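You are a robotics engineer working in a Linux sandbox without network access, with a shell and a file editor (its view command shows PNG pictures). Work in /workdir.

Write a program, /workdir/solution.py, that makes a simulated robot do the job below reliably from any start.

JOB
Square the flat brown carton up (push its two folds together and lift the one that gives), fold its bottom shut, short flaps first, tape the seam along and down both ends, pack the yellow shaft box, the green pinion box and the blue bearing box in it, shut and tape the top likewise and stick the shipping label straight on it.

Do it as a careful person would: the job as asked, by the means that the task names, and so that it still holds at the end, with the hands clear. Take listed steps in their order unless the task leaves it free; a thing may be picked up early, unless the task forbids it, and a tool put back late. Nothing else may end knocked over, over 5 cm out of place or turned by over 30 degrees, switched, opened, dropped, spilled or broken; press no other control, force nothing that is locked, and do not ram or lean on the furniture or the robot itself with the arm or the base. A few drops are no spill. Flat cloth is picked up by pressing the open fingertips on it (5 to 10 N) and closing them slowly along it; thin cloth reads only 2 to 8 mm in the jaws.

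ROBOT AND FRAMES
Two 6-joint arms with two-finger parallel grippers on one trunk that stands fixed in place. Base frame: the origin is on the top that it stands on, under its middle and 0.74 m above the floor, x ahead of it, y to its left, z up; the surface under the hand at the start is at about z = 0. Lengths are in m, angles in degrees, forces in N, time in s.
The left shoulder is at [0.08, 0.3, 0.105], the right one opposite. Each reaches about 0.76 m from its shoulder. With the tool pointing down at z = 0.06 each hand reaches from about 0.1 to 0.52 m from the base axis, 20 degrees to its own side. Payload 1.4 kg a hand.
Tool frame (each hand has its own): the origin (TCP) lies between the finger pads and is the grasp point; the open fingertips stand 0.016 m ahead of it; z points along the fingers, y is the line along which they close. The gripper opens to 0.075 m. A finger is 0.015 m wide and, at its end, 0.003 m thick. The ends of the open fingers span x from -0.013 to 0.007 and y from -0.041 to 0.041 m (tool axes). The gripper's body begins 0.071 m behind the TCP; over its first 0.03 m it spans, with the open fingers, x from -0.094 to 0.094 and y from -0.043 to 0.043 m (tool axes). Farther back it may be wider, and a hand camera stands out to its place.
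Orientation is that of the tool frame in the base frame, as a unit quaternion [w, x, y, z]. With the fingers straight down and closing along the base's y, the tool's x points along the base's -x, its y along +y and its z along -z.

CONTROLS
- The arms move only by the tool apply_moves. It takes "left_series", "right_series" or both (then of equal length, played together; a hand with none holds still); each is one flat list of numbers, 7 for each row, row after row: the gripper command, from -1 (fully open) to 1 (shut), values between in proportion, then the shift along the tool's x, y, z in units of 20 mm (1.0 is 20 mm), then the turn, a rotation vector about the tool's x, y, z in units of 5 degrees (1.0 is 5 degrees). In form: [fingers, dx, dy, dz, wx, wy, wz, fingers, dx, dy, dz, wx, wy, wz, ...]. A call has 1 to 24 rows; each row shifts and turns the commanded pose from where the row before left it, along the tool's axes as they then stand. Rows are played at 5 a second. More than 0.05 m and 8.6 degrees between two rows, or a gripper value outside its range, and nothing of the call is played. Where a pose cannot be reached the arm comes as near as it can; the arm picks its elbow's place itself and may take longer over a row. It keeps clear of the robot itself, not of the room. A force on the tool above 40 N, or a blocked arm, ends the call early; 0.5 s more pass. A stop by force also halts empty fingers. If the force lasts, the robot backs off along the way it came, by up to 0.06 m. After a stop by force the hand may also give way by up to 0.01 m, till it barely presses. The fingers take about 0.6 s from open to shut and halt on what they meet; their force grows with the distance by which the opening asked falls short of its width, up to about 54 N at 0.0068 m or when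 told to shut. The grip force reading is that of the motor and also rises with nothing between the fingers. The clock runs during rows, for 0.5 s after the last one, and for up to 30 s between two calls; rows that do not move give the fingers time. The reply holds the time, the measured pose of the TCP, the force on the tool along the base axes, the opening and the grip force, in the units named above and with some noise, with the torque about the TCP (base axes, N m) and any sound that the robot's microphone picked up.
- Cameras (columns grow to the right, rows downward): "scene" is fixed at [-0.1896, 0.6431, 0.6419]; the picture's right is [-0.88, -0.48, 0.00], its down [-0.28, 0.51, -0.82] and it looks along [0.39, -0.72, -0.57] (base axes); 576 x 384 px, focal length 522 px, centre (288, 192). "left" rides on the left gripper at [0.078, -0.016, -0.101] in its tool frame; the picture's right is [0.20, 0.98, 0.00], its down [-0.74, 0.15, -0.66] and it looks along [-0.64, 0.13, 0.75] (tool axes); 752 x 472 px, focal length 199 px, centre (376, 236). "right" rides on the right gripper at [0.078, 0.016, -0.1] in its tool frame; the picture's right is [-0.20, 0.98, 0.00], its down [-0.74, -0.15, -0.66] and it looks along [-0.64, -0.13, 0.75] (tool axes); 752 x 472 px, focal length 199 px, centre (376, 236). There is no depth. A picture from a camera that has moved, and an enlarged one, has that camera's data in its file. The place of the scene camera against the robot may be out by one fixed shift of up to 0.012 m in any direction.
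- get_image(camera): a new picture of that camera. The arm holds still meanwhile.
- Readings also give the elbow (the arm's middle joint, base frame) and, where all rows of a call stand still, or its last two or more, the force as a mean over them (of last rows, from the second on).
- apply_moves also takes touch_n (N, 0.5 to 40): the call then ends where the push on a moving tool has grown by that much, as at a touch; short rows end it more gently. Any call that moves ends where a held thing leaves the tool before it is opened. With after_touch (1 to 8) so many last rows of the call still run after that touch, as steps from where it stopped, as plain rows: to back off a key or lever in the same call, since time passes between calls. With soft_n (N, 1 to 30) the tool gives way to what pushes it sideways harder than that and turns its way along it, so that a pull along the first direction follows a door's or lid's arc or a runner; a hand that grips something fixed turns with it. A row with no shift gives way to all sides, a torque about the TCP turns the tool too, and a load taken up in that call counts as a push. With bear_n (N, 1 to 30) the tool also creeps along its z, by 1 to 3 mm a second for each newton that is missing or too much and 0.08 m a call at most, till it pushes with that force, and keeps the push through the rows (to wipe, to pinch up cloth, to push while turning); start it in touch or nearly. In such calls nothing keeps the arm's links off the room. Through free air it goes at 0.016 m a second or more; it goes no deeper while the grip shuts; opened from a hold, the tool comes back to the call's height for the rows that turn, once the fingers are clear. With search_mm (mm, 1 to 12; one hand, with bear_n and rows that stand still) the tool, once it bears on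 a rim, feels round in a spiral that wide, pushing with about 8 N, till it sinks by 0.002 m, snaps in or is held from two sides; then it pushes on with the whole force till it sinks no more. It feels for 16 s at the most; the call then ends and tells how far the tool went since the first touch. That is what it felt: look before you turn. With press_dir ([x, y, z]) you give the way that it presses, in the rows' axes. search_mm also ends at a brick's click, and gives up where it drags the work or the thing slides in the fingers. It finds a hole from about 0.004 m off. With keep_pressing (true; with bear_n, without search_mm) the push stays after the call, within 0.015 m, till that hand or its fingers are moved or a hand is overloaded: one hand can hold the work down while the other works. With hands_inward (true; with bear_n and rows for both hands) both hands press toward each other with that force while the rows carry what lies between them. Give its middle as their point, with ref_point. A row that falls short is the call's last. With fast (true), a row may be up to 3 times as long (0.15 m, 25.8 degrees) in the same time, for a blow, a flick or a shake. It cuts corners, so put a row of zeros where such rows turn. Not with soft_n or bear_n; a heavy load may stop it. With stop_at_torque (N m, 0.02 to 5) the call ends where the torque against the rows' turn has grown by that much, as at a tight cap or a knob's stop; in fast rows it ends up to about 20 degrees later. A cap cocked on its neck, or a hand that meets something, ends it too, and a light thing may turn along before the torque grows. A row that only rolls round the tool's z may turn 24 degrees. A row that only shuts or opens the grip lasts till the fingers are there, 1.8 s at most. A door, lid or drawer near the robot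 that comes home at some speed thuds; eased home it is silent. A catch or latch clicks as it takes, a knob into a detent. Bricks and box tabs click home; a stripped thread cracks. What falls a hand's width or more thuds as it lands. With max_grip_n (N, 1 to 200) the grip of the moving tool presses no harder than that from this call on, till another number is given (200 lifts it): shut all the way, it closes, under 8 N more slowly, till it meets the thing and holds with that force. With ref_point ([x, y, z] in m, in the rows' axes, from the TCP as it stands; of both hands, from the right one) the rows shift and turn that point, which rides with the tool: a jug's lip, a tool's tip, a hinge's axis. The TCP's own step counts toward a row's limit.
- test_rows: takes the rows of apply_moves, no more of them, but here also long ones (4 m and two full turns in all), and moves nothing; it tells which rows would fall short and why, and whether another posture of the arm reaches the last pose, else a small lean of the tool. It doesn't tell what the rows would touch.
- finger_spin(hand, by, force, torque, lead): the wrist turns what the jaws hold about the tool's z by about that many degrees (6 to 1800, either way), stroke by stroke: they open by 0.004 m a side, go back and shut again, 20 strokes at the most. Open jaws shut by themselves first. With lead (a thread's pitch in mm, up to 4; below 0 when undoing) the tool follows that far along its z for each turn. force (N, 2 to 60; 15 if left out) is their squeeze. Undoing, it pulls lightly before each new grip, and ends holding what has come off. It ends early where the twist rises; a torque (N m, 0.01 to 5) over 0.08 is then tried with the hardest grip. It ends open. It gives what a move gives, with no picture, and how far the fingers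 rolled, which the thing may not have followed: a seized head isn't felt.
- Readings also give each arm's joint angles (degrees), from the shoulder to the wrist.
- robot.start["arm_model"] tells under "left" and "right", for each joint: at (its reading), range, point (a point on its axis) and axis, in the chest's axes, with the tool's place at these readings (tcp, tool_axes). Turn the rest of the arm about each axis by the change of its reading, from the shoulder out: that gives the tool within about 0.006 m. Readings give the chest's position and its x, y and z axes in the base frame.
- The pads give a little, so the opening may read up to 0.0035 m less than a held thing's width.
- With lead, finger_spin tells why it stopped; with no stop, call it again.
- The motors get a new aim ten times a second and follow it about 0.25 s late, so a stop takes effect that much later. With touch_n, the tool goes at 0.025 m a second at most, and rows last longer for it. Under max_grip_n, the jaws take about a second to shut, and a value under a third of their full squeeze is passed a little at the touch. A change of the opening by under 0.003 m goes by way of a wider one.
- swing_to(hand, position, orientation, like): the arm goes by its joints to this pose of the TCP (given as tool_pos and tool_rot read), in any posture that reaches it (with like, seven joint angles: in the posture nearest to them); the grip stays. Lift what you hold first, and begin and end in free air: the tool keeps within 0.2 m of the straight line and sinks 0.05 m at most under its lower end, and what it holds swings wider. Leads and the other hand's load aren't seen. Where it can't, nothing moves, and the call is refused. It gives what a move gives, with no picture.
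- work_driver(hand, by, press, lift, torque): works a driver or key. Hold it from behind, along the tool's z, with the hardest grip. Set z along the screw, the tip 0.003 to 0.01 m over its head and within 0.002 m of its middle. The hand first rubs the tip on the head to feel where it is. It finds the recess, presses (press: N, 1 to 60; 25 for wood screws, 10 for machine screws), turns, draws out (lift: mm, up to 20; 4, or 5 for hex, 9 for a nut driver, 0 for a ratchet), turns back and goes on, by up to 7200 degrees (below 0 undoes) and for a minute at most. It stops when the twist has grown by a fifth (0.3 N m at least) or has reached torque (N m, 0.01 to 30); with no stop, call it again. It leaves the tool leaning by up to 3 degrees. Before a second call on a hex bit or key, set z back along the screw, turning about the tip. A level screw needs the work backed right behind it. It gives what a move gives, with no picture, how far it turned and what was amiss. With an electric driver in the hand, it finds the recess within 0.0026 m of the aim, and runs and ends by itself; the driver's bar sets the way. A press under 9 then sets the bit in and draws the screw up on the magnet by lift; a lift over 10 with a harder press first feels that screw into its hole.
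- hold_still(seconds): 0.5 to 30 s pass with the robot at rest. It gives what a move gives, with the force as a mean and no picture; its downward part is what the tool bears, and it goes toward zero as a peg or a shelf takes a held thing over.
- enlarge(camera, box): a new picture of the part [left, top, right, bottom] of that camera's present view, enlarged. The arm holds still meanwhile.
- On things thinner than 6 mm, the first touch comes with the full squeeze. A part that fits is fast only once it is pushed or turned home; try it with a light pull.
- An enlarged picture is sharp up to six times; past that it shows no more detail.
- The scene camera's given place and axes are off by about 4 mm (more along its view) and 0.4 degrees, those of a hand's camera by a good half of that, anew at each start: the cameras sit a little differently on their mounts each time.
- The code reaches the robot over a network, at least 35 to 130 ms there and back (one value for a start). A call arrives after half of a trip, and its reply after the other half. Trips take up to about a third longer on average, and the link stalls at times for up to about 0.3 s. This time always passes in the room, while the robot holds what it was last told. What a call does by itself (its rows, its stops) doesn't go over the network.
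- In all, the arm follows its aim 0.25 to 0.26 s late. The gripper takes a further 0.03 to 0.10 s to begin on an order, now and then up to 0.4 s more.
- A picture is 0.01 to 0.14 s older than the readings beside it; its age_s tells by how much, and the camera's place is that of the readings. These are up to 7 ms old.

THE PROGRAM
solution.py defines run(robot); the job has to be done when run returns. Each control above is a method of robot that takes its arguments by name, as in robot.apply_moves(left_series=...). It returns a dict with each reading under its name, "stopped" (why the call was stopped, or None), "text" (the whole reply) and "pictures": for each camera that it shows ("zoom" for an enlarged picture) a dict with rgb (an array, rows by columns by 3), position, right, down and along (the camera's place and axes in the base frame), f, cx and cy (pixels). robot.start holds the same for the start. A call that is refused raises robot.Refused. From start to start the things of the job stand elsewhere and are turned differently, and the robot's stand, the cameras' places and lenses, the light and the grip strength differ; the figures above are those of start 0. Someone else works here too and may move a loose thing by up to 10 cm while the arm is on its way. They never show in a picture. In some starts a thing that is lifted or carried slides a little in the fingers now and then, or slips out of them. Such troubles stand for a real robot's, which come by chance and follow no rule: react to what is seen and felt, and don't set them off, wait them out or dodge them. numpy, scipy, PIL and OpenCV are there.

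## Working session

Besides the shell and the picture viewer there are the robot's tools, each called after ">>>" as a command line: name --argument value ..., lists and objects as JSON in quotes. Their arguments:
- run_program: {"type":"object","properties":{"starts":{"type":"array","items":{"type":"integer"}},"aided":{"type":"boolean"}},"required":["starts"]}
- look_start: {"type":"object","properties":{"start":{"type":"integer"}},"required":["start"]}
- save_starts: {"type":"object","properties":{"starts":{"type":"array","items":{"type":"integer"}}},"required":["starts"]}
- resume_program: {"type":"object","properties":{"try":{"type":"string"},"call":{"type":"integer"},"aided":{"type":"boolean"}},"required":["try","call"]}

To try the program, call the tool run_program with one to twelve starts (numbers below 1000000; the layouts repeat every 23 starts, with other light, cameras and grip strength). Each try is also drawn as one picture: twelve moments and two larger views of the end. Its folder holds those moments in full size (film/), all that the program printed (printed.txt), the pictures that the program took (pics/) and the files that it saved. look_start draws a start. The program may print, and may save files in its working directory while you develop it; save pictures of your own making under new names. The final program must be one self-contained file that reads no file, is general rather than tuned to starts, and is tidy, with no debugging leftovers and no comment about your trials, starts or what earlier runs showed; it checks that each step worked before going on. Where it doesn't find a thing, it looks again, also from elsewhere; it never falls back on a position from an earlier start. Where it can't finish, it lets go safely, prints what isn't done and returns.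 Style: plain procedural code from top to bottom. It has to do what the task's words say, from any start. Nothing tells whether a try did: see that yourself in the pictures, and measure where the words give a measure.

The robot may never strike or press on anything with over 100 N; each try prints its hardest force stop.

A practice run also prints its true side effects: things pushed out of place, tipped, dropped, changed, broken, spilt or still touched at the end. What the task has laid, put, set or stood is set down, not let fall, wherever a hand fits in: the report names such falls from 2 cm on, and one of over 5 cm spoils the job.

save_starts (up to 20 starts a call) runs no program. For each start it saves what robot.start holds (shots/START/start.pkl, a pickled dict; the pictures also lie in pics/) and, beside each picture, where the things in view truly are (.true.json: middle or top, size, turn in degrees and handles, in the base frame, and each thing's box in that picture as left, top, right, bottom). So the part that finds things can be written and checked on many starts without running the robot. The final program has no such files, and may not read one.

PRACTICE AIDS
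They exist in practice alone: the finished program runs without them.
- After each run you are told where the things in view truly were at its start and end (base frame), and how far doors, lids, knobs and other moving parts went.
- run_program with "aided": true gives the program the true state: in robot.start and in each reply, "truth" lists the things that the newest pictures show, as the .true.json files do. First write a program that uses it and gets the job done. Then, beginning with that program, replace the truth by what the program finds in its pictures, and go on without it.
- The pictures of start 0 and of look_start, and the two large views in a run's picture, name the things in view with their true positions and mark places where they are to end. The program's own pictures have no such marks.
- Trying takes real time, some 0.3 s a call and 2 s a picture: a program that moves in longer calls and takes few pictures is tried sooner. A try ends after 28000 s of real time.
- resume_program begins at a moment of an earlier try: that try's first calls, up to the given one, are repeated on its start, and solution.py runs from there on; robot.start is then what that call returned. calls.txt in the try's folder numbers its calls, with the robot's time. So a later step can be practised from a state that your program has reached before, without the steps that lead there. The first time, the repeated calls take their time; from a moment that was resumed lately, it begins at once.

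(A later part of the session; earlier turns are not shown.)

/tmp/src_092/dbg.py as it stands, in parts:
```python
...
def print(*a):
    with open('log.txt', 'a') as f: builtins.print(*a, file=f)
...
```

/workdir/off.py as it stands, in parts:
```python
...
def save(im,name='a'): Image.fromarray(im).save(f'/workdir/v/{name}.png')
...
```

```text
truly, at the end (base frame, m): flat brown carton middle [0.276, -0.082, 0.052], turned -155.0 degrees; shipping label middle [0.25, -0.041, 0.105], turned -63.0 degrees; flat brown carton front top flap middle [0.258, -0.043, 0.103], turned to 90.2 degrees (shut 90.0, open 0.0); flat brown carton left top flap middle [0.309, 0.029, 0.099], turned to 89.9 degrees (shut 90.0, open 0.0); flat brown carton back top flap middle [0.218, 0.035, 0.103], turned to 90.0 degrees (shut 90.0, open 0.0); flat brown carton right top flap middle [0.166, -0.037, 0.098], turned to 91.4 degrees (shut 90.0, open 0.0); flat brown carton back wall middle [0.199, 0.074, 0.052], turned to 91.1 degrees (shut 90.0, open 0.0); flat brown carton left wall middle [0.348, 0.048, 0.052], turned to 88.9 degrees (shut 90.0, open 0.0)
truly, parts that move: flat brown carton back bottom flap turns from 90 (shut) to 0 (open) degrees: 0 at the start, -1.5 to 90.3 on the way, 90 at the end; flat brown carton front bottom flap turns from 90 (shut) to 0 (open) degrees: 0 at the start, -1.5 to 90.3 on the way, 90 at the end; flat brown carton back wall turns from 90 (shut) to 0 (open) degrees: 178 at the start, 45 to 178 on the way, 91.1 at the end; flat brown carton left bottom flap turns from 90 (shut) to 0 (open) degrees: 0 at the start, 0 to 147.9 on the way, 89.8 at the end; flat brown carton left wall turns from 90 (shut) to 0 (open) degrees: 2 at the start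, 2 to 135 on the way, 88.9 at the end; flat brown carton back top flap turns from 90 (shut) to 0 (open) degrees: 0 at the start, -1.3 to 90.3 on the way, 90 at the end; flat brown carton front top flap turns from 90 (shut) to 0 (open) degrees: 0 at the start, -0.4 to 90.3 on the way, 90.2 at the end; flat brown carton left top flap turns from 90 (shut) to 0 (open) degrees: 0 at the start, 0 to 126.5 on the way, 89.9 at the end
Done.

start 287: the program ran to its end; ended at 851 s after 502 calls; force stops 0; side effects: none; picture: runs/093_start287/film.png
truly, at the start (base frame, m): yellow shaft box middle [0.23, -0.067, 0.017], turned 133.0 degrees; flat brown carton inside top [0.23, 0.155, 0.089], turned 90.0 degrees; green pinion box middle [0.283, -0.255, 0.015], turned -67.0 degrees; blue bearing box middle [0.162, -0.211, 0.01], turned 132.0 degrees; shipping label middle [0.042, 0.55, 0.075], turned 90.0 degrees; flat brown carton back bottom flap middle [0.279, 0.325, 0.012], turned to 0.0 degrees (shut 90.0, open 0.0); flat brown carton front bottom flap middle [0.279, 0.155, 0.002], turned to 0.0 degrees (shut 90.0, open 0.0); flat brown carton back wall middle [0.185, 0.325, 0.012], turned to 178.0 degrees (shut 90.0, open 0.0); flat brown carton left bottom flap middle [0.275, 0.12, 0.009], turned to 0.0 degrees (shut 90.0, open 0.0); flat brown carton left wall middle [0.185, 0.12, 0.009], turned to 2.0 degrees (shut 90.0, open 0.0); flat brown carton back top flap middle [0.091, 0.325, 0.012], turned to 0.0 degrees (shut 90.0, open 0.0); flat brown carton front top flap middle [0.091, 0.155, 0.002], turned to 0.0 degrees (shut 90.0, open 0.0); flat brown carton left top flap middle [0.095, 0.12, 0.009], turned to 0.0 degrees (shut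 90.0, open 0.0); red tape gun middle [0.23, 0.636, 0.029], turned -82.0 degrees
truly, at the end (base frame, m): flat brown carton middle [0.278, -0.078, 0.052], turned -156.0 degrees; shipping label middle [0.243, -0.044, 0.105], turned -63.0 degrees; flat brown carton front top flap middle [0.26, -0.038, 0.103], turned to 90.2 degrees (shut 90.0, open 0.0); flat brown carton back top flap middle [0.219, 0.038, 0.103], turned to 90.0 degrees (shut 90.0, open 0.0); flat brown carton left top flap middle [0.312, 0.031, 0.099], turned to 90.0 degrees (shut 90.0, open 0.0); flat brown carton right top flap middle [0.167, -0.031, 0.099], turned to 90.0 degrees (shut 90.0, open 0.0); flat brown carton back wall middle [0.201, 0.078, 0.052], turned to 92.2 degrees (shut 90.0, open 0.0); flat brown carton left wall middle [0.351, 0.05, 0.052], turned to 87.8 degrees (shut 90.0, open 0.0)
truly, parts that move: flat brown carton back bottom flap turns from 90 (shut) to 0 (open) degrees: 0 at the start, 0 to 90.3 on the way, 90 at the end; flat brown carton front bottom flap turns from 90 (shut) to 0 (open) degrees: 0 at the start, 0 to 90.3 on the way, 90 at the end; flat brown carton back wall turns from 90 (shut) to 0 (open) degrees: 178 at the start, 45 to 178 on the way, 92.2 at the end; flat brown carton left bottom flap turns from 90 (shut) to 0 (open) degrees: 0 at the start, 0 to 147.4 on the way, 89.8 at the end; flat brown carton left wall turns from 90 (shut) to 0 (open) degrees: 2 at the start, 2 to 135 on the way, 87.8 at the end; flat brown carton back top flap turns from 90 (shut) to 0 (open) degrees: 0 at the start, -1.7 to 90.3 on the way, 90 at the end; flat brown carton front top flap turns from 90 (shut) to 0 (open) degrees: 0 at the start, -1.1 to 90.3 on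 the way, 90.2 at the end; flat brown carton left top flap turns from 90 (shut) to 0 (open) degrees: 0 at the start, 0 to 121.4 on the way, 90 at the end
Done.

start 288: the program ran to its end; ended at 755 s after 493 calls; force stops 1, the hardest at 43 N; side effects: none; picture: runs/093_start288/film.png
truly, at the start (base frame, m): yellow shaft box middle [0.287, 0.074, 0.017], turned 4.0 degrees; flat brown carton inside top [0.167, -0.148, 0.089], turned -107.0 degrees; green pinion box middle [0.115, 0.106, 0.015], turned -97.0 degrees; blue bearing box middle [0.237, 0.246, 0.01], turned -160.0 degrees; shipping label middle [0.309, -0.507, 0.075], turned -126.0 degrees; flat brown carton back top flap middle [0.251, -0.35, 0.012], turned to 0.0 degrees (shut 90.0, open 0.0); flat brown carton front top flap middle [0.299, -0.188, 0.002], turned to 0.0 degrees (shut 90.0, open 0.0); flat brown carton back wall middle [0.161, -0.324, 0.012], turned to 178.0 degrees (shut 90.0, open 0.0); flat brown carton left top flap middle [0.306, -0.153, 0.009], turned to 0.0 degrees (shut 90.0, open 0.0); leaflet middle [0.478, -0.202, 0.133], turned -87.0 degrees; flat brown carton left wall middle [0.22, -0.127, 0.009], turned to 2.0 degrees (shut 90.0, open 0.0); label feeder middle [0.336, -0.526, 0.038], turned -126.0 degrees; flat brown carton back bottom flap middle [0.071, -0.297, 0.012], turned to 0.0 degrees (shut 90.0, open 0.0); flat brown carton front bottom flap middle [0.12, -0.134, 0.002], turned to 0.0 degrees (shut 90.0, open 0.0); flat brown carton left bottom flap middle [0.133, -0.101, 0.009], turned to 0.0 degrees (shut 90.0, open 0.0); red tape gun middle [0.131, -0.615, 0.029], turned 103.0 degrees
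truly, at the end (base frame, m): flat brown carton middle [0.222, 0.085, 0.052], turned 36.0 degrees; green pinion box middle [0.356, 0.033, 0.022], turned -144.0 degrees; blue bearing box middle [0.297, -0.002, 0.014], turned 125.0 degrees; shipping label middle [0.309, -0.507, 0.075], turned -126.0 degrees; flat brown carton front top flap middle [0.223, 0.084, 0.146], turned to 1.4 degrees (shut 90.0, open 0.0); flat brown carton back top flap middle [0.322, -0.049, 0.146], turned to 9.4 degrees (shut 90.0, open 0.0); flat brown carton right top flap middle [0.338, 0.062, 0.108], turned to 78.7 degrees (shut 90.0, open 0.0); leaflet middle [0.507, -0.205, 0.133], turned -94.0 degrees; flat brown carton left top flap middle [0.209, -0.032, 0.108], turned to 77.9 degrees (shut 90.0, open 0.0); flat brown carton right wall middle [0.372, 0.087, 0.052], turned to 89.4 degrees (shut 90.0, open 0.0); red tape gun middle [0.487, 0.303, 0.029], turned -89.0 degrees; flat brown carton back wall middle [0.326, -0.054, 0.052], turned to 90.6 degrees (shut 90.0, open 0.0); flat brown carton left wall middle [0.176, -0.057, 0.052], turned to 89.4 degrees (shut 90.0, open 0.0)
truly, parts that move: flat brown carton back top flap turns from 90 (shut) to 0 (open) degrees: 0 at the start, -0.1 to 23.3 on the way, 9.4 at the end; flat brown carton front top flap turns from 90 (shut) to 0 (open) degrees: 0 at the start, -1.7 to 6.6 on the way, 1.4 at the end; flat brown carton back wall turns from 90 (shut) to 0 (open) degrees: 178 at the start, 45 to 178 on the way, 90.6 at the end; flat brown carton left top flap turns from 90 (shut) to 0 (open) degrees: 0 at the start, -1.5 to 131.7 on the way, 77.9 at the end; flat brown carton left wall turns from 90 (shut) to 0 (open) degrees: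 2 at the start, 2 to 135 on the way, 89.4 at the end; flat brown carton back bottom flap turns from 90 (shut) to 0 (open) degrees: 0 at the start, -0.5 to 90.3 on the way, 90 at the end; flat brown carton front bottom flap turns from 90 (shut) to 0 (open) degrees: 0 at the start, -0.5 to 90.3 on the way, 90 at the end; flat brown carton left bottom flap turns from 90 (shut) to 0 (open) degrees: 0 at the start, 0 to 152.2 on the way, 89.8 at the end
Could not fold the top shut: a hand met something at the flaps.
Could not fold the top shut: the left arm finds no free way.
Could not fold the top shut: the left arm finds no free way.
Could not fold the top shut: the left arm finds no free way.
Not done: fold the top shut, tape the top, stick the label on, put things back

start 289: the program ran to its end; ended at 833 s after 523 calls; force stops 0; side effects: none; picture: runs/093_start289/film.png
truly, at the start (base frame, m): yellow shaft box middle [0.288, -0.213, 0.017], turned 74.0 degrees; flat brown carton inside top [0.23, 0.155, 0.089], turned 90.0 degrees; green pinion box middle [0.194, -0.046, 0.015], turned 143.0 degrees; blue bearing box middle [0.135, -0.189, 0.01], turned -52.0 degrees; shipping label middle [0.042, 0.55, 0.075], turned 90.0 degrees; flat brown carton back bottom flap middle [0.279, 0.325, 0.012], turned to 0.0 degrees (shut 90.0, open 0.0); flat brown carton front bottom flap middle [0.279, 0.155, 0.002], turned to 0.0 degrees (shut 90.0, open 0.0); flat brown carton back wall middle [0.185, 0.325, 0.012], turned to 178.0 degrees (shut 90.0, open 0.0); flat brown carton left bottom flap middle [0.275, 0.12, 0.009], turned to 0.0 degrees (shut 90.0, open 0.0); flat brown carton left wall middle [0.185, 0.12, 0.009], turned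 to 2.0 degrees (shut 90.0, open 0.0); flat brown carton back top flap middle [0.091, 0.325, 0.012], turned to 0.0 degrees (shut 90.0, open 0.0); flat brown carton front top flap middle [0.091, 0.155, 0.002], turned to 0.0 degrees (shut 90.0, open 0.0); red tape gun middle [0.23, 0.636, 0.029], turned -82.0 degrees; flat brown carton left top flap middle [0.095, 0.12, 0.009], turned to 0.0 degrees (shut 90.0, open 0.0)
truly, at the end (base frame, m): flat brown carton middle [0.284, -0.07, 0.052], turned -154.0 degrees; shipping label middle [0.263, -0.025, 0.105], turned -64.0 degrees; flat brown carton left top flap middle [0.317, 0.043, 0.099], turned to 89.8 degrees (shut 90.0, open 0.0); flat brown carton back top flap middle [0.228, 0.048, 0.103], turned to 90.0 degrees (shut 90.0, open 0.0); flat brown carton front top flap middle [0.265, -0.031, 0.103], turned to 90.0 degrees (shut 90.0, open 0.0); flat brown carton back wall middle [0.209, 0.087, 0.052], turned to 89.8 degrees (shut 90.0, open 0.0); flat brown carton left wall middle [0.356, 0.062, 0.052], turned to 90.2 degrees (shut 90.0, open 0.0); flat brown carton right top flap middle [0.176, -0.026, 0.099], turned to 89.8 degrees (shut 90.0, open 0.0)
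truly, parts that move: flat brown carton back bottom flap turns from 90 (shut) to 0 (open) degrees: 0 at the start, 0 to 90.3 on the way, 90 at the end; flat brown carton front bottom flap turns from 90 (shut) to 0 (open) degrees: 0 at the start, 0 to 90.3 on the way, 90 at the end; flat brown carton back wall turns from 90 (shut) to 0 (open) degrees: 178 at the start, 45 to 178 on the way, 89.8 at the end; flat brown carton left bottom flap turns from 90 (shut) to 0 (open) degrees: 0 at the start, 0 to 142.7 on the way, 89.8 at the end; flat brown carton left wall turns from 90 (shut) to 0 (open) degrees: 2 at the start, 2 to 135 on the way, 90.2 at the end; flat brown carton back top flap turns from 90 (shut) to 0 (open) degrees: 0 at the start, -1.8 to 90.3 on the way, 90 at the end; flat brown carton front top flap turns from 90 (shut) to 0 (open) degrees: 0 at the start, -1.6 to 90.3 on the way, 90 at the end; flat brown carton left top flap turns from 90 (shut) to 0 (open) degrees: 0 at the start, 0 to 127.7 on the way, 89.8 at the end
Done.

start 290: the program ran to its end; ended at 825 s after 507 calls; force stops 0; side effects: none; picture: runs/093_start290/film.png
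truly, at the start (base frame, m): yellow shaft box middle [0.157, -0.061, 0.017], turned -165.0 degrees; flat brown carton inside top [0.23, 0.155, 0.089], turned 90.0 degrees; green pinion box middle [0.156, -0.228, 0.015], turned -81.0 degrees; blue bearing box middle [0.285, -0.07, 0.01], turned 96.0 degrees; shipping label middle [0.042, 0.55, 0.075], turned 90.0 degrees; flat brown carton back bottom flap middle [0.279, 0.325, 0.012], turned to 0.0 degrees (shut 90.0, open 0.0); flat brown carton front bottom flap middle [0.279, 0.155, 0.002], turned to 0.0 degrees (shut 90.0, open 0.0); flat brown carton back wall middle [0.185, 0.325, 0.012], turned to 178.0 degrees (shut 90.0, open 0.0); flat brown carton left bottom flap middle [0.275, 0.12, 0.009], turned to 0.0 degrees (shut 90.0, open 0.0); flat brown carton left wall middle [0.185, 0.12, 0.009], turned to 2.0 degrees (shut 90.0, open 0.0); flat brown carton back top flap middle [0.091, 0.325, 0.012], turned to 0.0 degrees (shut 90.0, open 0.0); flat brown carton front top flap middle [0.091, 0.155, 0.002], turned to 0.0 degrees (shut 90.0, open 0.0); red tape gun middle [0.23, 0.636, 0.029], turned -82.0 degrees; flat brown carton left top flap middle [0.095, 0.12, 0.009], turned to 0.0 degrees (shut 90.0, open 0.0)
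truly, at the end (base frame, m): flat brown carton middle [0.284, -0.079, 0.052], turned -155.0 degrees; shipping label middle [0.246, -0.05, 0.105], turned -64.0 degrees; flat brown carton left top flap middle [0.316, 0.031, 0.099], turned to 89.9 degrees (shut 90.0, open 0.0); flat brown carton front top flap middle [0.265, -0.04, 0.103], turned to 90.1 degrees (shut 90.0, open 0.0); flat brown carton back top flap middle [0.222, 0.036, 0.103], turned to 90.0 degrees (shut 90.0, open 0.0); flat brown carton back wall middle [0.204, 0.075, 0.052], turned to 92.3 degrees (shut 90.0, open 0.0); flat brown carton right top flap middle [0.172, -0.034, 0.099], turned to 89.9 degrees (shut 90.0, open 0.0); flat brown carton left wall middle [0.354, 0.051, 0.052], turned to 87.7 degrees (shut 90.0, open 0.0)
truly, parts that move: flat brown carton back bottom flap turns from 90 (shut) to 0 (open) degrees: 0 at the start, 0 to 90.3 on the way, 90 at the end; flat brown carton front bottom flap turns from 90 (shut) to 0 (open) degrees: 0 at the start, -0.2 to 90.3 on the way, 90 at the end; flat brown carton back wall turns from 90 (shut) to 0 (open) degrees: 178 at the start, 45 to 178 on the way, 92.3 at the end; flat brown carton left bottom flap turns from 90 (shut) to 0 (open) degrees: 0 at the start, 0 to 149.1 on the way, 89.7 at the end; flat brown carton left wall turns from 90 (shut) to 0 (open) degrees: 2 at the start, 2 to 135 on the way, 87.7 at the end; flat brown carton back top flap turns from 90 (shut) to 0 (open) degrees: 0 at the start, -1.5 to 90.3 on the way, 90 at the end; flat brown carton front top flap turns from 90 (shut) to 0 (open) degrees: 0 at the start, -1.2 to 90.3 on the way, 90.1 at the end; flat brown carton left top flap turns from 90 (shut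) to 0 (open) degrees: 0 at the start, 0 to 125.1 on the way, 89.9 at the end
Done.

start 291: the program ran to its end; ended at 840 s after 516 calls; force stops 0; side effects: none; picture: runs/093_start291/film.png
truly, at the start (base frame, m): flat brown carton middle [0.235, 0.205, 0.002], turned 90.0 degrees; yellow shaft box middle [0.323, 0.015, 0.017], turned 2.0 degrees; flat brown carton inside top [0.28, 0.205, 0.089], turned 90.0 degrees; green pinion box middle [0.379, -0.182, 0.015], turned -117.0 degrees; blue bearing box middle [0.176, -0.156, 0.01], turned -129.0 degrees; shipping label middle [0.092, 0.6, 0.075], turned 90.0 degrees; flat brown carton back bottom flap middle [0.329, 0.375, 0.012], turned to 0.0 degrees (shut 90.0, open 0.0); flat brown carton front bottom flap middle [0.329, 0.205, 0.002], turned to 0.0 degrees (shut 90.0, open 0.0); flat brown carton left bottom flap middle [0.325, 0.17, 0.009], turned to 0.0 degrees (shut 90.0, open 0.0); flat brown carton back wall middle [0.235, 0.375, 0.012], turned to 178.0 degrees (shut 90.0, open 0.0); flat brown carton left wall middle [0.235, 0.17, 0.009], turned to 2.0 degrees (shut 90.0, open 0.0); flat brown carton back top flap middle [0.141, 0.375, 0.012], turned to 0.0 degrees (shut 90.0, open 0.0); flat brown carton front top flap middle [0.141, 0.205, 0.002], turned to 0.0 degrees (shut 90.0, open 0.0); flat brown carton left top flap middle [0.145, 0.17, 0.009], turned to 0.0 degrees (shut 90.0, open 0.0); red tape gun middle [0.28, 0.686, 0.029], turned -82.0 degrees
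truly, at the end (base frame, m): flat brown carton middle [0.281, -0.071, 0.052], turned -153.0 degrees; shipping label middle [0.254, -0.034, 0.105], turned -62.0 degrees; flat brown carton left top flap middle [0.313, 0.044, 0.099], turned to 89.9 degrees (shut 90.0, open 0.0); flat brown carton back top flap middle [0.225, 0.047, 0.103], turned to 90.0 degrees (shut 90.0, open 0.0); flat brown carton front top flap middle [0.261, -0.032, 0.103], turned to 90.2 degrees (shut 90.0, open 0.0); flat brown carton back wall middle [0.205, 0.085, 0.052], turned to 88.8 degrees (shut 90.0, open 0.0); flat brown carton right top flap middle [0.174, -0.03, 0.098], turned to 91.6 degrees (shut 90.0, open 0.0); flat brown carton left wall middle [0.351, 0.063, 0.052], turned to 91.2 degrees (shut 90.0, open 0.0)
truly, parts that move: flat brown carton back bottom flap turns from 90 (shut) to 0 (open) degrees: 0 at the start, 0 to 90.3 on the way, 90 at the end; flat brown carton front bottom flap turns from 90 (shut) to 0 (open) degrees: 0 at the start, 0 to 90.3 on the way, 90 at the end; flat brown carton left bottom flap turns from 90 (shut) to 0 (open) degrees: 0 at the start, 0 to 147.7 on the way, 89.7 at the end; flat brown carton back wall turns from 90 (shut) to 0 (open) degrees: 178 at the start, 45 to 178 on the way, 88.8 at the end; flat brown carton left wall turns from 90 (shut) to 0 (open) degrees: 2 at the start, 2 to 135 on the way, 91.2 at the end; flat brown carton back top flap turns from 90 (shut) to 0 (open) degrees: 0 at the start, -1.1 to 90.3 on the way, 90 at the end; flat brown carton front top flap turns from 90 (shut) to 0 (open) degrees: 0 at the start, -1.6 to 90.3 on the way, 90.2 at the end; flat brown carton left top flap turns from 90 (shut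) to 0 (open) degrees: 0 at the start, 0 to 124.5 on the way, 89.9 at the end
Done.

start 292: the program ran to its end; ended at 801 s after 498 calls; force stops 0; side effects: none; picture: runs/093_start292/film.png
truly, at the start (base frame, m): flat brown carton middle [0.185, 0.155, 0.002], turned 90.0 degrees; yellow shaft box middle [0.186, -0.221, 0.017], turned -93.0 degrees; flat brown carton inside top [0.23, 0.155, 0.089], turned 90.0 degrees; blue bearing box middle [0.257, -0.051, 0.01], turned 169.0 degrees; shipping label middle [0.042, 0.55, 0.075], turned 90.0 degrees; flat brown carton back bottom flap middle [0.279, 0.325, 0.012], turned to 0.0 degrees (shut 90.0, open 0.0); flat brown carton front bottom flap middle [0.279, 0.155, 0.002], turned to 0.0 degrees (shut 90.0, open 0.0); flat brown carton back wall middle [0.185, 0.325, 0.012], turned to 178.0 degrees (shut 90.0, open 0.0); flat brown carton left bottom flap middle [0.275, 0.12, 0.009], turned to 0.0 degrees (shut 90.0, open 0.0); flat brown carton left wall middle [0.185, 0.12, 0.009], turned to 2.0 degrees (shut 90.0, open 0.0); flat brown carton back top flap middle [0.091, 0.325, 0.012], turned to 0.0 degrees (shut 90.0, open 0.0); flat brown carton front top flap middle [0.091, 0.155, 0.002], turned to 0.0 degrees (shut 90.0, open 0.0); red tape gun middle [0.23, 0.636, 0.029], turned -82.0 degrees; flat brown carton left top flap middle [0.095, 0.12, 0.009], turned to 0.0 degrees (shut 90.0, open 0.0)
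truly, at the end (base frame, m): flat brown carton middle [0.283, -0.079, 0.052], turned -155.0 degrees; shipping label middle [0.254, -0.041, 0.105], turned -63.0 degrees; flat brown carton front top flap middle [0.265, -0.039, 0.103], turned to 89.9 degrees (shut 90.0, open 0.0); flat brown carton left top flap middle [0.316, 0.032, 0.099], turned to 89.7 degrees (shut 90.0, open 0.0); flat brown carton back top flap middle [0.224, 0.038, 0.103], turned to 90.0 degrees (shut 90.0, open 0.0); flat brown carton back wall middle [0.205, 0.077, 0.052], turned to 91.6 degrees (shut 90.0, open 0.0); flat brown carton right top flap middle [0.173, -0.033, 0.099], turned to 89.7 degrees (shut 90.0, open 0.0); flat brown carton left wall middle [0.355, 0.051, 0.052], turned to 88.4 degrees (shut 90.0, open 0.0)
truly, parts that move: flat brown carton back bottom flap turns from 90 (shut) to 0 (open) degrees: 0 at the start, 0 to 90.3 on the way, 90 at the end; flat brown carton front bottom flap turns from 90 (shut) to 0 (open) degrees: 0 at the start, 0 to 90.3 on the way, 90 at the end; flat brown carton back wall turns from 90 (shut) to 0 (open) degrees: 178 at the start, 45 to 178 on the way, 91.6 at the end; flat brown carton left bottom flap turns from 90 (shut) to 0 (open) degrees: 0 at the start, 0 to 147.7 on the way, 89.8 at the end; flat brown carton left wall turns from 90 (shut) to 0 (open) degrees: 2 at the start, 2 to 135 on the way, 88.4 at the end; flat brown carton back top flap turns from 90 (shut) to 0 (open) degrees: 0 at the start, -1.1 to 90.3 on the way, 90 at the end; flat brown carton front top flap turns from 90 (shut) to 0 (open) degrees: 0 at the start, 0 to 90.3 on the way, 89.9 at the end; flat brown carton left top flap turns from 90 (shut) to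 0 (open) degrees: 0 at the start, 0 to 125.8 on the way, 89.7 at the end
Done.

start 293: the program ran to its end; ended at 854 s after 512 calls; force stops 0; side effects: none; picture: runs/093_start293/film.png
truly, at the start (base frame, m): flat brown carton middle [0.185, 0.155, 0.002], turned 90.0 degrees; yellow shaft box middle [0.15, -0.211, 0.017], turned 100.0 degrees; flat brown carton inside top [0.23, 0.155, 0.089], turned 90.0 degrees; green pinion box middle [0.253, -0.086, 0.015], turned 151.0 degrees; blue bearing box middle [0.152, -0.046, 0.01], turned 171.0 degrees; shipping label middle [0.042, 0.55, 0.075], turned 90.0 degrees; flat brown carton back bottom flap middle [0.279, 0.325, 0.012], turned to 0.0 degrees (shut 90.0, open 0.0); flat brown carton front bottom flap middle [0.279, 0.155, 0.002], turned to 0.0 degrees (shut 90.0, open 0.0); flat brown carton back wall middle [0.185, 0.325, 0.012], turned to 178.0 degrees (shut 90.0, open 0.0); flat brown carton left bottom flap middle [0.275, 0.12, 0.009], turned to 0.0 degrees (shut 90.0, open 0.0); flat brown carton left wall middle [0.185, 0.12, 0.009], turned to 2.0 degrees (shut 90.0, open 0.0); flat brown carton back top flap middle [0.091, 0.325, 0.012], turned to 0.0 degrees (shut 90.0, open 0.0); flat brown carton front top flap middle [0.091, 0.155, 0.002], turned to 0.0 degrees (shut 90.0, open 0.0); flat brown carton left top flap middle [0.095, 0.12, 0.009], turned to 0.0 degrees (shut 90.0, open 0.0); red tape gun middle [0.23, 0.636, 0.029], turned -82.0 degrees
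truly, at the end (base frame, m): flat brown carton middle [0.286, -0.077, 0.052], turned -155.0 degrees; shipping label middle [0.261, -0.041, 0.105], turned -64.0 degrees; flat brown carton back top flap middle [0.228, 0.04, 0.103], turned to 90.0 degrees (shut 90.0, open 0.0); flat brown carton left top flap middle [0.32, 0.033, 0.099], turned to 89.9 degrees (shut 90.0, open 0.0); flat brown carton front top flap middle [0.268, -0.038, 0.103], turned to 90.1 degrees (shut 90.0, open 0.0); flat brown carton back wall middle [0.21, 0.079, 0.052], turned to 91.3 degrees (shut 90.0, open 0.0); flat brown carton right top flap middle [0.176, -0.031, 0.099], turned to 89.9 degrees (shut 90.0, open 0.0); flat brown carton left wall middle [0.358, 0.052, 0.052], turned to 88.7 degrees (shut 90.0, open 0.0)
truly, parts that move: flat brown carton back bottom flap turns from 90 (shut) to 0 (open) degrees: 0 at the start, 0 to 90.3 on the way, 90 at the end; flat brown carton front bottom flap turns from 90 (shut) to 0 (open) degrees: 0 at the start, 0 to 90.3 on the way, 90 at the end; flat brown carton back wall turns from 90 (shut) to 0 (open) degrees: 178 at the start, 45 to 178 on the way, 91.3 at the end; flat brown carton left bottom flap turns from 90 (shut) to 0 (open) degrees: 0 at the start, 0 to 147.1 on the way, 89.8 at the end; flat brown carton left wall turns from 90 (shut) to 0 (open) degrees: 2 at the start, 2 to 135 on the way, 88.7 at the end; flat brown carton back top flap turns from 90 (shut) to 0 (open) degrees: 0 at the start, -1.3 to 90.3 on the way, 90 at the end; flat brown carton front top flap turns from 90 (shut) to 0 (open) degrees: 0 at the start, -0.1 to 90.3 on the way, 90.1 at the end; flat brown carton left top flap turns from 90 (shut) to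 0 (open) degrees: 0 at the start, 0 to 126.4 on the way, 89.9 at the end
Done.

start 294: the program ran to its end; ended at 816 s after 522 calls; force stops 0; side effects: none; picture: runs/093_start294/film.png
truly, at the start (base frame, m): flat brown carton middle [0.235, 0.205, 0.002], turned 90.0 degrees; yellow shaft box middle [0.118, -0.111, 0.017], turned -150.0 degrees; flat brown carton inside top [0.28, 0.205, 0.089], turned 90.0 degrees; green pinion box middle [0.227, 0.028, 0.015], turned 129.0 degrees; blue bearing box middle [0.348, -0.197, 0.01], turned -6.0 degrees; shipping label middle [0.092, 0.6, 0.075], turned 90.0 degrees; flat brown carton back bottom flap middle [0.329, 0.375, 0.012], turned to 0.0 degrees (shut 90.0, open 0.0); flat brown carton front bottom flap middle [0.329, 0.205, 0.002], turned to 0.0 degrees (shut 90.0, open 0.0); flat brown carton left bottom flap middle [0.325, 0.17, 0.009], turned to 0.0 degrees (shut 90.0, open 0.0); flat brown carton back wall middle [0.235, 0.375, 0.012], turned to 178.0 degrees (shut 90.0, open 0.0); flat brown carton left wall middle [0.235, 0.17, 0.009], turned to 2.0 degrees (shut 90.0, open 0.0); flat brown carton back top flap middle [0.141, 0.375, 0.012], turned to 0.0 degrees (shut 90.0, open 0.0); flat brown carton front top flap middle [0.141, 0.205, 0.002], turned to 0.0 degrees (shut 90.0, open 0.0); flat brown carton left top flap middle [0.145, 0.17, 0.009], turned to 0.0 degrees (shut 90.0, open 0.0); red tape gun middle [0.28, 0.686, 0.029], turned -82.0 degrees
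truly, at the end (base frame, m): flat brown carton middle [0.295, -0.073, 0.052], turned -151.0 degrees; shipping label middle [0.266, -0.035, 0.105], turned -60.0 degrees; flat brown carton back top flap middle [0.235, 0.043, 0.103], turned to 90.0 degrees (shut 90.0, open 0.0); flat brown carton left top flap middle [0.323, 0.042, 0.099], turned to 89.9 degrees (shut 90.0, open 0.0); flat brown carton front top flap middle [0.274, -0.035, 0.103], turned to 90.2 degrees (shut 90.0, open 0.0); flat brown carton back wall middle [0.214, 0.081, 0.052], turned to 89.3 degrees (shut 90.0, open 0.0); flat brown carton right top flap middle [0.186, -0.034, 0.099], turned to 89.9 degrees (shut 90.0, open 0.0); flat brown carton left wall middle [0.362, 0.062, 0.052], turned to 90.7 degrees (shut 90.0, open 0.0)
truly, parts that move: flat brown carton back bottom flap turns from 90 (shut) to 0 (open) degrees: 0 at the start, -1.5 to 90.3 on the way, 90 at the end; flat brown carton front bottom flap turns from 90 (shut) to 0 (open) degrees: 0 at the start, -1.5 to 90.3 on the way, 90.1 at the end; flat brown carton left bottom flap turns from 90 (shut) to 0 (open) degrees: 0 at the start, 0 to 148.2 on the way, 89.7 at the end; flat brown carton back wall turns from 90 (shut) to 0 (open) degrees: 178 at the start, 45 to 178 on the way, 89.3 at the end; flat brown carton left wall turns from 90 (shut) to 0 (open) degrees: 2 at the start, 2 to 135 on the way, 90.7 at the end; flat brown carton back top flap turns from 90 (shut) to 0 (open) degrees: 0 at the start, -1.5 to 90.3 on the way, 90 at the end; flat brown carton front top flap turns from 90 (shut) to 0 (open) degrees: 0 at the start, 0 to 90.3 on the way, 90.2 at the end; flat brown carton left top flap turns from 90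 (shut) to 0 (open) degrees: 0 at the start, 0 to 125.1 on the way, 89.9 at the end
Done.
```

```bash
cd /workdir; cmp solution.py final_092.py && echo same; ls runs | tail -14; ls runs/093_start288 runs/093_start288/film; cat runs/093_start288/printed.txt | tail -30; wc solution.py
```

```text
same
091_start281
091_start282
093_start283
093_start284
093_start285
093_start286
093_start287
093_start288
093_start289
093_start290
093_start291
093_start292
093_start293
093_start294
runs/093_start288:
calls.txt
film
film.png
pics
printed.txt
solution.py

runs/093_start288/film:
00_0s.png
01_45s.png
02_98s.png
03_178s.png
04_255s.png
05_340s.png
06_397s.png
07_450s.png
08_540s.png
09_638s.png
10_711s.png
11_755s.png
Could not fold the top shut: a hand met something at the flaps.
Could not fold the top shut: the left arm finds no free way.
Could not fold the top shut: the left arm finds no free way.
Could not fold the top shut: the left arm finds no free way.
Not done: fold the top shut, tape the top, stick the label on, put things back
  2405  14355 110136 solution.py
```

View /workdir/runs/093_start288/film.png

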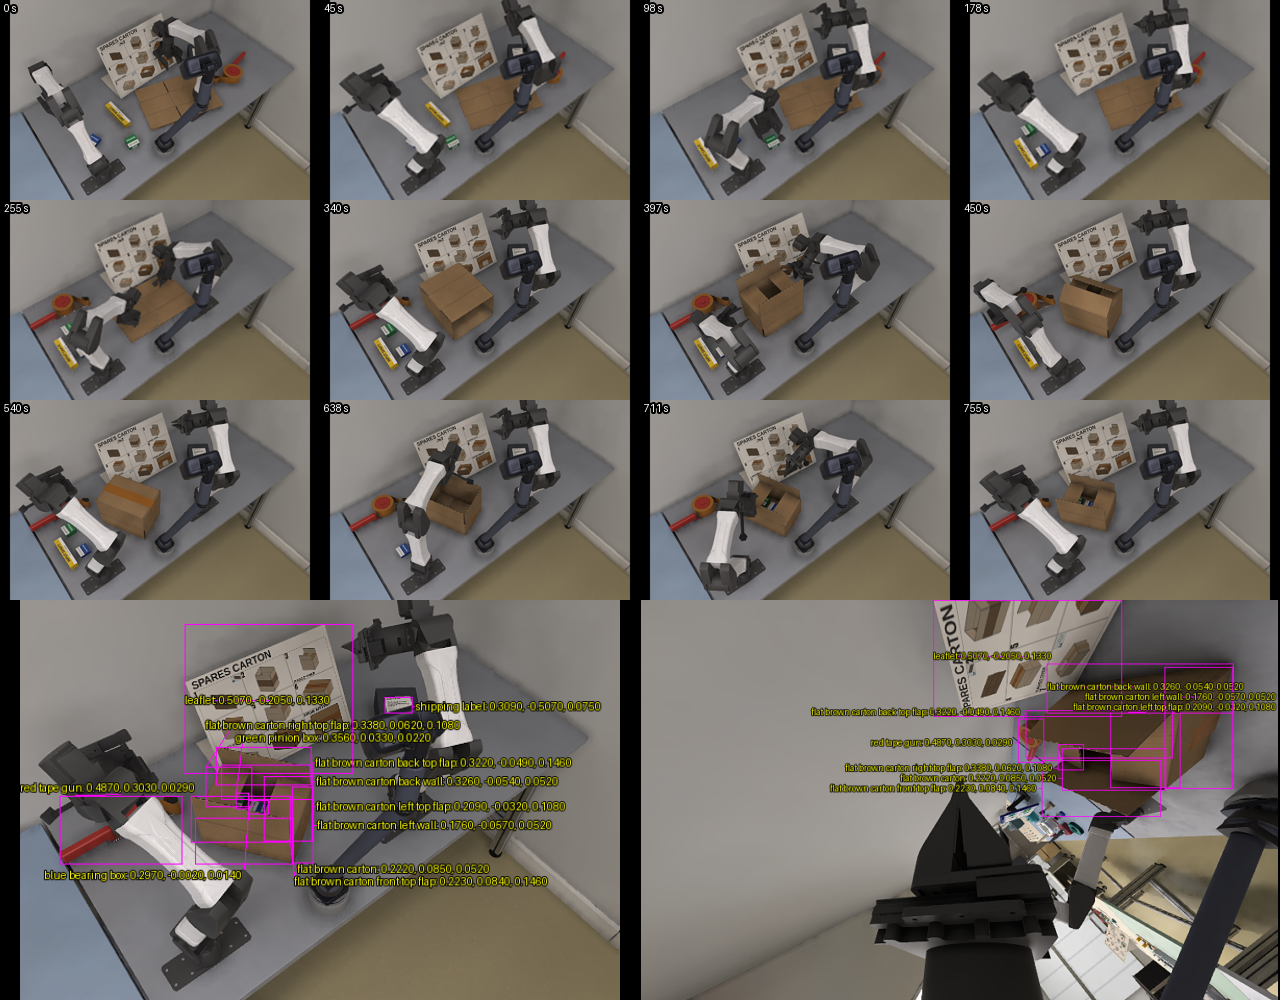

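```bash
cd /workdir; cat src/main.py; tail -60 runs/093_start288/calls.txt | cut -c1-200
```

```text
# ---------------------------------------------------------------- the job

def stand_bottom_up():
    if abs(CARTON["K"][2, 1]) > 0.9:
        square_up()
    turn_over(lying_pose(), lying_pose() @ pose(-0.03 * X, rot(X, -90)))


def stand_upright():
    """End over end, in two goes; askew in between if the hands have to pass the leaflet."""
    taped = STATE.setdefault("taped", taping_pose())
    R = STATE.setdefault("bottom up", level_pose(0)[:3, :3])
    on_end = pose(WORK + 0.042 * X, rot(Z, -14 * (LEAFLET in PLACE)) @ rot(Y, 90) @ R)
    turn_over(taped, on_end, pose(WORK, rot(Z, SEAM_HEADING) @ rot(Y, 180) @ R))


def let_go():
    """Take the hands off the work and put down what they hold."""
    draw_back()
    if "gun rest" in STATE:
        with_gun(STATE["gun hand"])
    if len(LOAD[STATE["packer"]]):
        set_box_down(*STATE["picked"])
    for hand in SIDE:
        travel(hand, rest_pose(hand))


STEPS = [("find the things", survey),
         ("make room", make_room),
         ("square the carton up", square_up),
         ("stand it bottom up", stand_bottom_up),
         ("fold the bottom shut", fold_shut),
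         ("tape the bottom", tape_seam),
         ("stand it upright", stand_upright),
         ("pack the boxes", pack),
         ("fold the top shut", fold_shut),
         ("tape the top", tape_seam),
         ("stick the label on", stick_label),
         ("put things back", put_things_back)]


def attempt(what, step):
    """Do a step; when it goes wrong, let go, look again and begin it anew. Tells whether it got done."""
    troubles = Trouble, STATE["robot"].Refused
    for tried in range(4):
        try:
            if tried and step is not survey:
                see_carton()
            step()
            return True
        except troubles as trouble:
            print(f"Could not {what}: {trouble}.")
            import traceback; print("      at", *[f"{f.name}:{f.lineno}" for f in traceback.extract_tb(trouble.__traceback__)][1:])  # DBG
            mark("trouble")  # DBG
            if tried >= STATE.get("patience", 9): return False  # DBG
        try:
            let_go()
        except troubles as trouble:
            print(f"Could not let go: {trouble}.")
    return False


def run(robot):
    connect(robot)
    STATE.update(packer=HOLDER, packed=set(), labels=[])
    for k, (what, step) in enumerate(STEPS):
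        if not attempt(what, step):
            print("Not done:", ", ".join(what for what, _ in STEPS[k:]))
            return
        mark(what)  # DBG
    print("Done.")
434 664.1 s apply_moves
435 666.2 s apply_moves
436 667.6 s apply_moves
437 668.6 s hold_still
438 668.7 s get_image
439 673.1 s apply_moves
440 675.9 s apply_moves
441 676.0 s get_image
442 680.7 s apply_moves
443 685.2 s hold_still
444 687.4 s apply_moves
445 690.3 s apply_moves
446 692.5 s apply_moves
447 696.0 s hold_still
448 697.4 s apply_moves
449 699.5 s apply_moves
450 701.5 s apply_moves
451 703.4 s apply_moves
452 704.4 s hold_still
453 704.5 s get_image
454 704.5 s get_image
455 705.3 s get_image
456 709.3 s apply_moves
457 711.1 s apply_moves
458 711.1 s get_image
459 714.9 s apply_moves
460 715.6 s apply_moves
461 716.8 s apply_moves
462 718.0 s apply_moves
463 718.7 s swing_to
464 721.1 s apply_moves
465 721.8 s swing_to
466 723.8 s apply_moves
467 724.5 s apply_moves
468 725.3 s apply_moves
469 726.3 s hold_still
470 726.4 s get_image
471 726.4 s get_image
472 727.1 s get_image
473 733.0 s apply_moves
474 733.7 s apply_moves
475 734.5 s apply_moves
476 735.2 s apply_moves
477 736.0 s apply_moves
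478 737.0 s hold_still
479 737.1 s get_image
480 737.1 s get_image
481 737.8 s get_image
482 743.5 s apply_moves
483 744.3 s apply_moves
484 745.0 s apply_moves
485 745.8 s apply_moves
486 746.5 s apply_moves
487 747.6 s hold_still
488 747.6 s get_image
489 747.7 s get_image
490 748.4 s get_image
491 753.8 s apply_moves
492 754.5 s apply_moves
493 755.3 s apply_moves
```

```bash
cd /workdir; grep -n "^def " src/steps.py src/carton.py src/motion.py; sed -n '/^def crease_short_flaps/,/^def pack/p' src/steps.py | head -220
```

```text
src/steps.py:5:def box_holds(name, tilts):
src/steps.py:14:def box_balls(name, held):
src/steps.py:21:def choose_hold(name, places, tilts):
src/steps.py:34:def pick_box(name, places, tilts):
src/steps.py:59:def lost(name, hand):
src/steps.py:70:def set_box_down(name, place, held, over=0.05, slide=np.zeros(3)):
src/steps.py:88:def move_box(name, places, tilts, *descent):
src/steps.py:105:def outline(T, size):
src/steps.py:110:def draw_out(name):
src/steps.py:125:def set_aside(name):
src/steps.py:140:def floor_frame():
src/steps.py:144:def is_packed(name):
src/steps.py:148:def look_inside():
src/steps.py:167:def pack():
src/steps.py:188:def lying_frame():
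src/steps.py:194:def fingertips_on(spots, towards, tilts, rolls):
src/steps.py:199:def slide_flat(start, goal, holds, blocks_at=None):
src/steps.py:219:def short_of_feeder():
src/steps.py:227:def draw_to_middle():
src/steps.py:242:def sheared(corner):
src/steps.py:247:def set_on_fold(hand, T, along):
src/steps.py:262:def push_folds_together(seconds):
src/steps.py:315:def lying_pose():
src/steps.py:319:def square_up():
src/carton.py:11:def carton_at(**changes):
src/carton.py:15:def set_carton(**changes):
src/carton.py:20:def upper_end():
src/carton.py:24:def on_table(K, height=0.0, **changes):
src/carton.py:29:def facing(K, long):
src/carton.py:37:def squeeze_plan(goal, lift):
src/carton.py:57:def carry(goal):
src/carton.py:78:def level_pose(yaw):
src/carton.py:84:def bring(goal, within=0.015):
src/carton.py:102:def turn_over(*poses):
src/carton.py:114:def hinge_frame(k):
src/carton.py:120:def flaps_at(angles):
src/carton.py:126:def flap_options(hinge, angles):
src/carton.py:136:def sweep(first, last, count=10):
src/carton.py:140:def approach(tracks):
src/carton.py:146:def bend(tracks, pushes, seconds):
src/carton.py:153:def push_flap(hand, k, angles):
src/carton.py:162:def crease_short_flaps():
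src/carton.py:190:def crease_long_flaps():
src/motion.py:21:def note(reply):
src/motion.py:26:def pause(seconds):
src/motion.py:31:def reading(hand, reply):
src/motion.py:36:def tool(hand):
src/motion.py:40:def opening(hand):
src/motion.py:44:def lag(hand, point=TIP):
src/motion.py:49:def carrying(hand, balls=np.zeros((0, 4)), weight=0.0):
src/motion.py:53:def connect(robot):
src/motion.py:64:def placing(point, R, local=TIP):
src/motion.py:69:def reachable(hand, T):
src/motion.py:82:def pressing(hand, T, *loads):
src/motion.py:94:def with_load(hand, T, sign=1):
src/motion.py:99:def command(hand, T):
src/motion.py:103:def set_aim(hand, T):
src/motion.py:107:def swing(hand, T):
src/motion.py:124:def aim_after_stop(hand, path, why):
src/motion.py:143:def get_over(why, paths):
src/motion.py:164:def row(hand, before, after):
src/motion.py:169:def play(tracks, **options):
src/motion.py:195:def move(goals, speed=0.15, turn=35.0, **options):
src/motion.py:208:def go(hand, goals, speed=0.15, turn=35.0, **options):
src/motion.py:212:def nudge(hand, shift, speed=0.15, **options):
src/motion.py:216:def feel(hand, T, way, before=0.012, beyond=0.018):
src/motion.py:229:def jaws(hand, width, **options):
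src/motion.py:240:def gripper_balls(hand):
src/motion.py:244:def body_now(hand):
src/motion.py:248:def things(*but):
src/motion.py:252:def off_itself(hand, balls):
src/motion.py:258:def joint_line(a, b, step):
src/motion.py:262:def plan(hand, target, berth, wanted=0.025):
src/motion.py:311:def allowed(hand, poses):
src/motion.py:319:def settle(hand):
src/motion.py:330:def travel(hand, goal):
src/motion.py:353:def raised(hand, T, height):
src/motion.py:361:def mirrored(hand, q):
src/motion.py:366:def rest_pose(hand):
src/motion.py:371:def draw_back():
src/motion.py:381:def touching(point, R, push, width):
src/motion.py:389:def awkwardness(hand, options, width, blocks=None, others=None, but=("carton",)):
src/motion.py:415:def best_option(hand, options, width, blocks=None, others=None, extra=0.0, but=("carton",)):
src/motion.py:424:def best_track(hand, options, width, extra):
src/motion.py:442:def best_pair(options, width, blocks, extra, but=("carton",)):
```

```bash
cd /workdir; python3 - <<'E'
from PIL import Image, ImageDraw
import glob
ims=[]
for n in range(283,295):
    im=Image.open(sorted(glob.glob(f'runs/093_start{n}/film/11_*'))[0]).convert('RGB')
    print(n, im.size, open(f'runs/093_start{n}/printed.txt').read().strip().replace('\n',' | '))
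    ims.append((n,im))
w,h=ims[0][1].size
M=Image.new('RGB',(4*450,3*360))
for k,(n,im) in enumerate(ims):
    c=im.crop((int(w*.2),int(h*.28),int(w*.2)+int(w*.45),int(h*.28)+int(w*.36))).resize((450,360),Image.LANCZOS)
    ImageDraw.Draw(c).text((4,4),str(n),fill='yellow')
    M.paste(c,((k%4)*450,(k//4)*360))
M.save('v/ends093.png')
E
```

```text
283 (640, 400) Done.
284 (640, 400) Done.
285 (640, 400) Done.
286 (640, 400) Done.
287 (640, 400) Done.
288 (640, 400) Could not fold the top shut: a hand met something at the flaps. | Could not fold the top shut: the left arm finds no free way. | Could not fold the top shut: the left arm finds no free way. | Could not fold the top shut: the left arm finds no free way. | Not done: fold the top shut, tape the top, stick the label on, put things back
289 (640, 400) Done.
290 (640, 400) Done.
291 (640, 400) Done.
292 (640, 400) Done.
293 (640, 400) Done.
294 (640, 400) Done.
```

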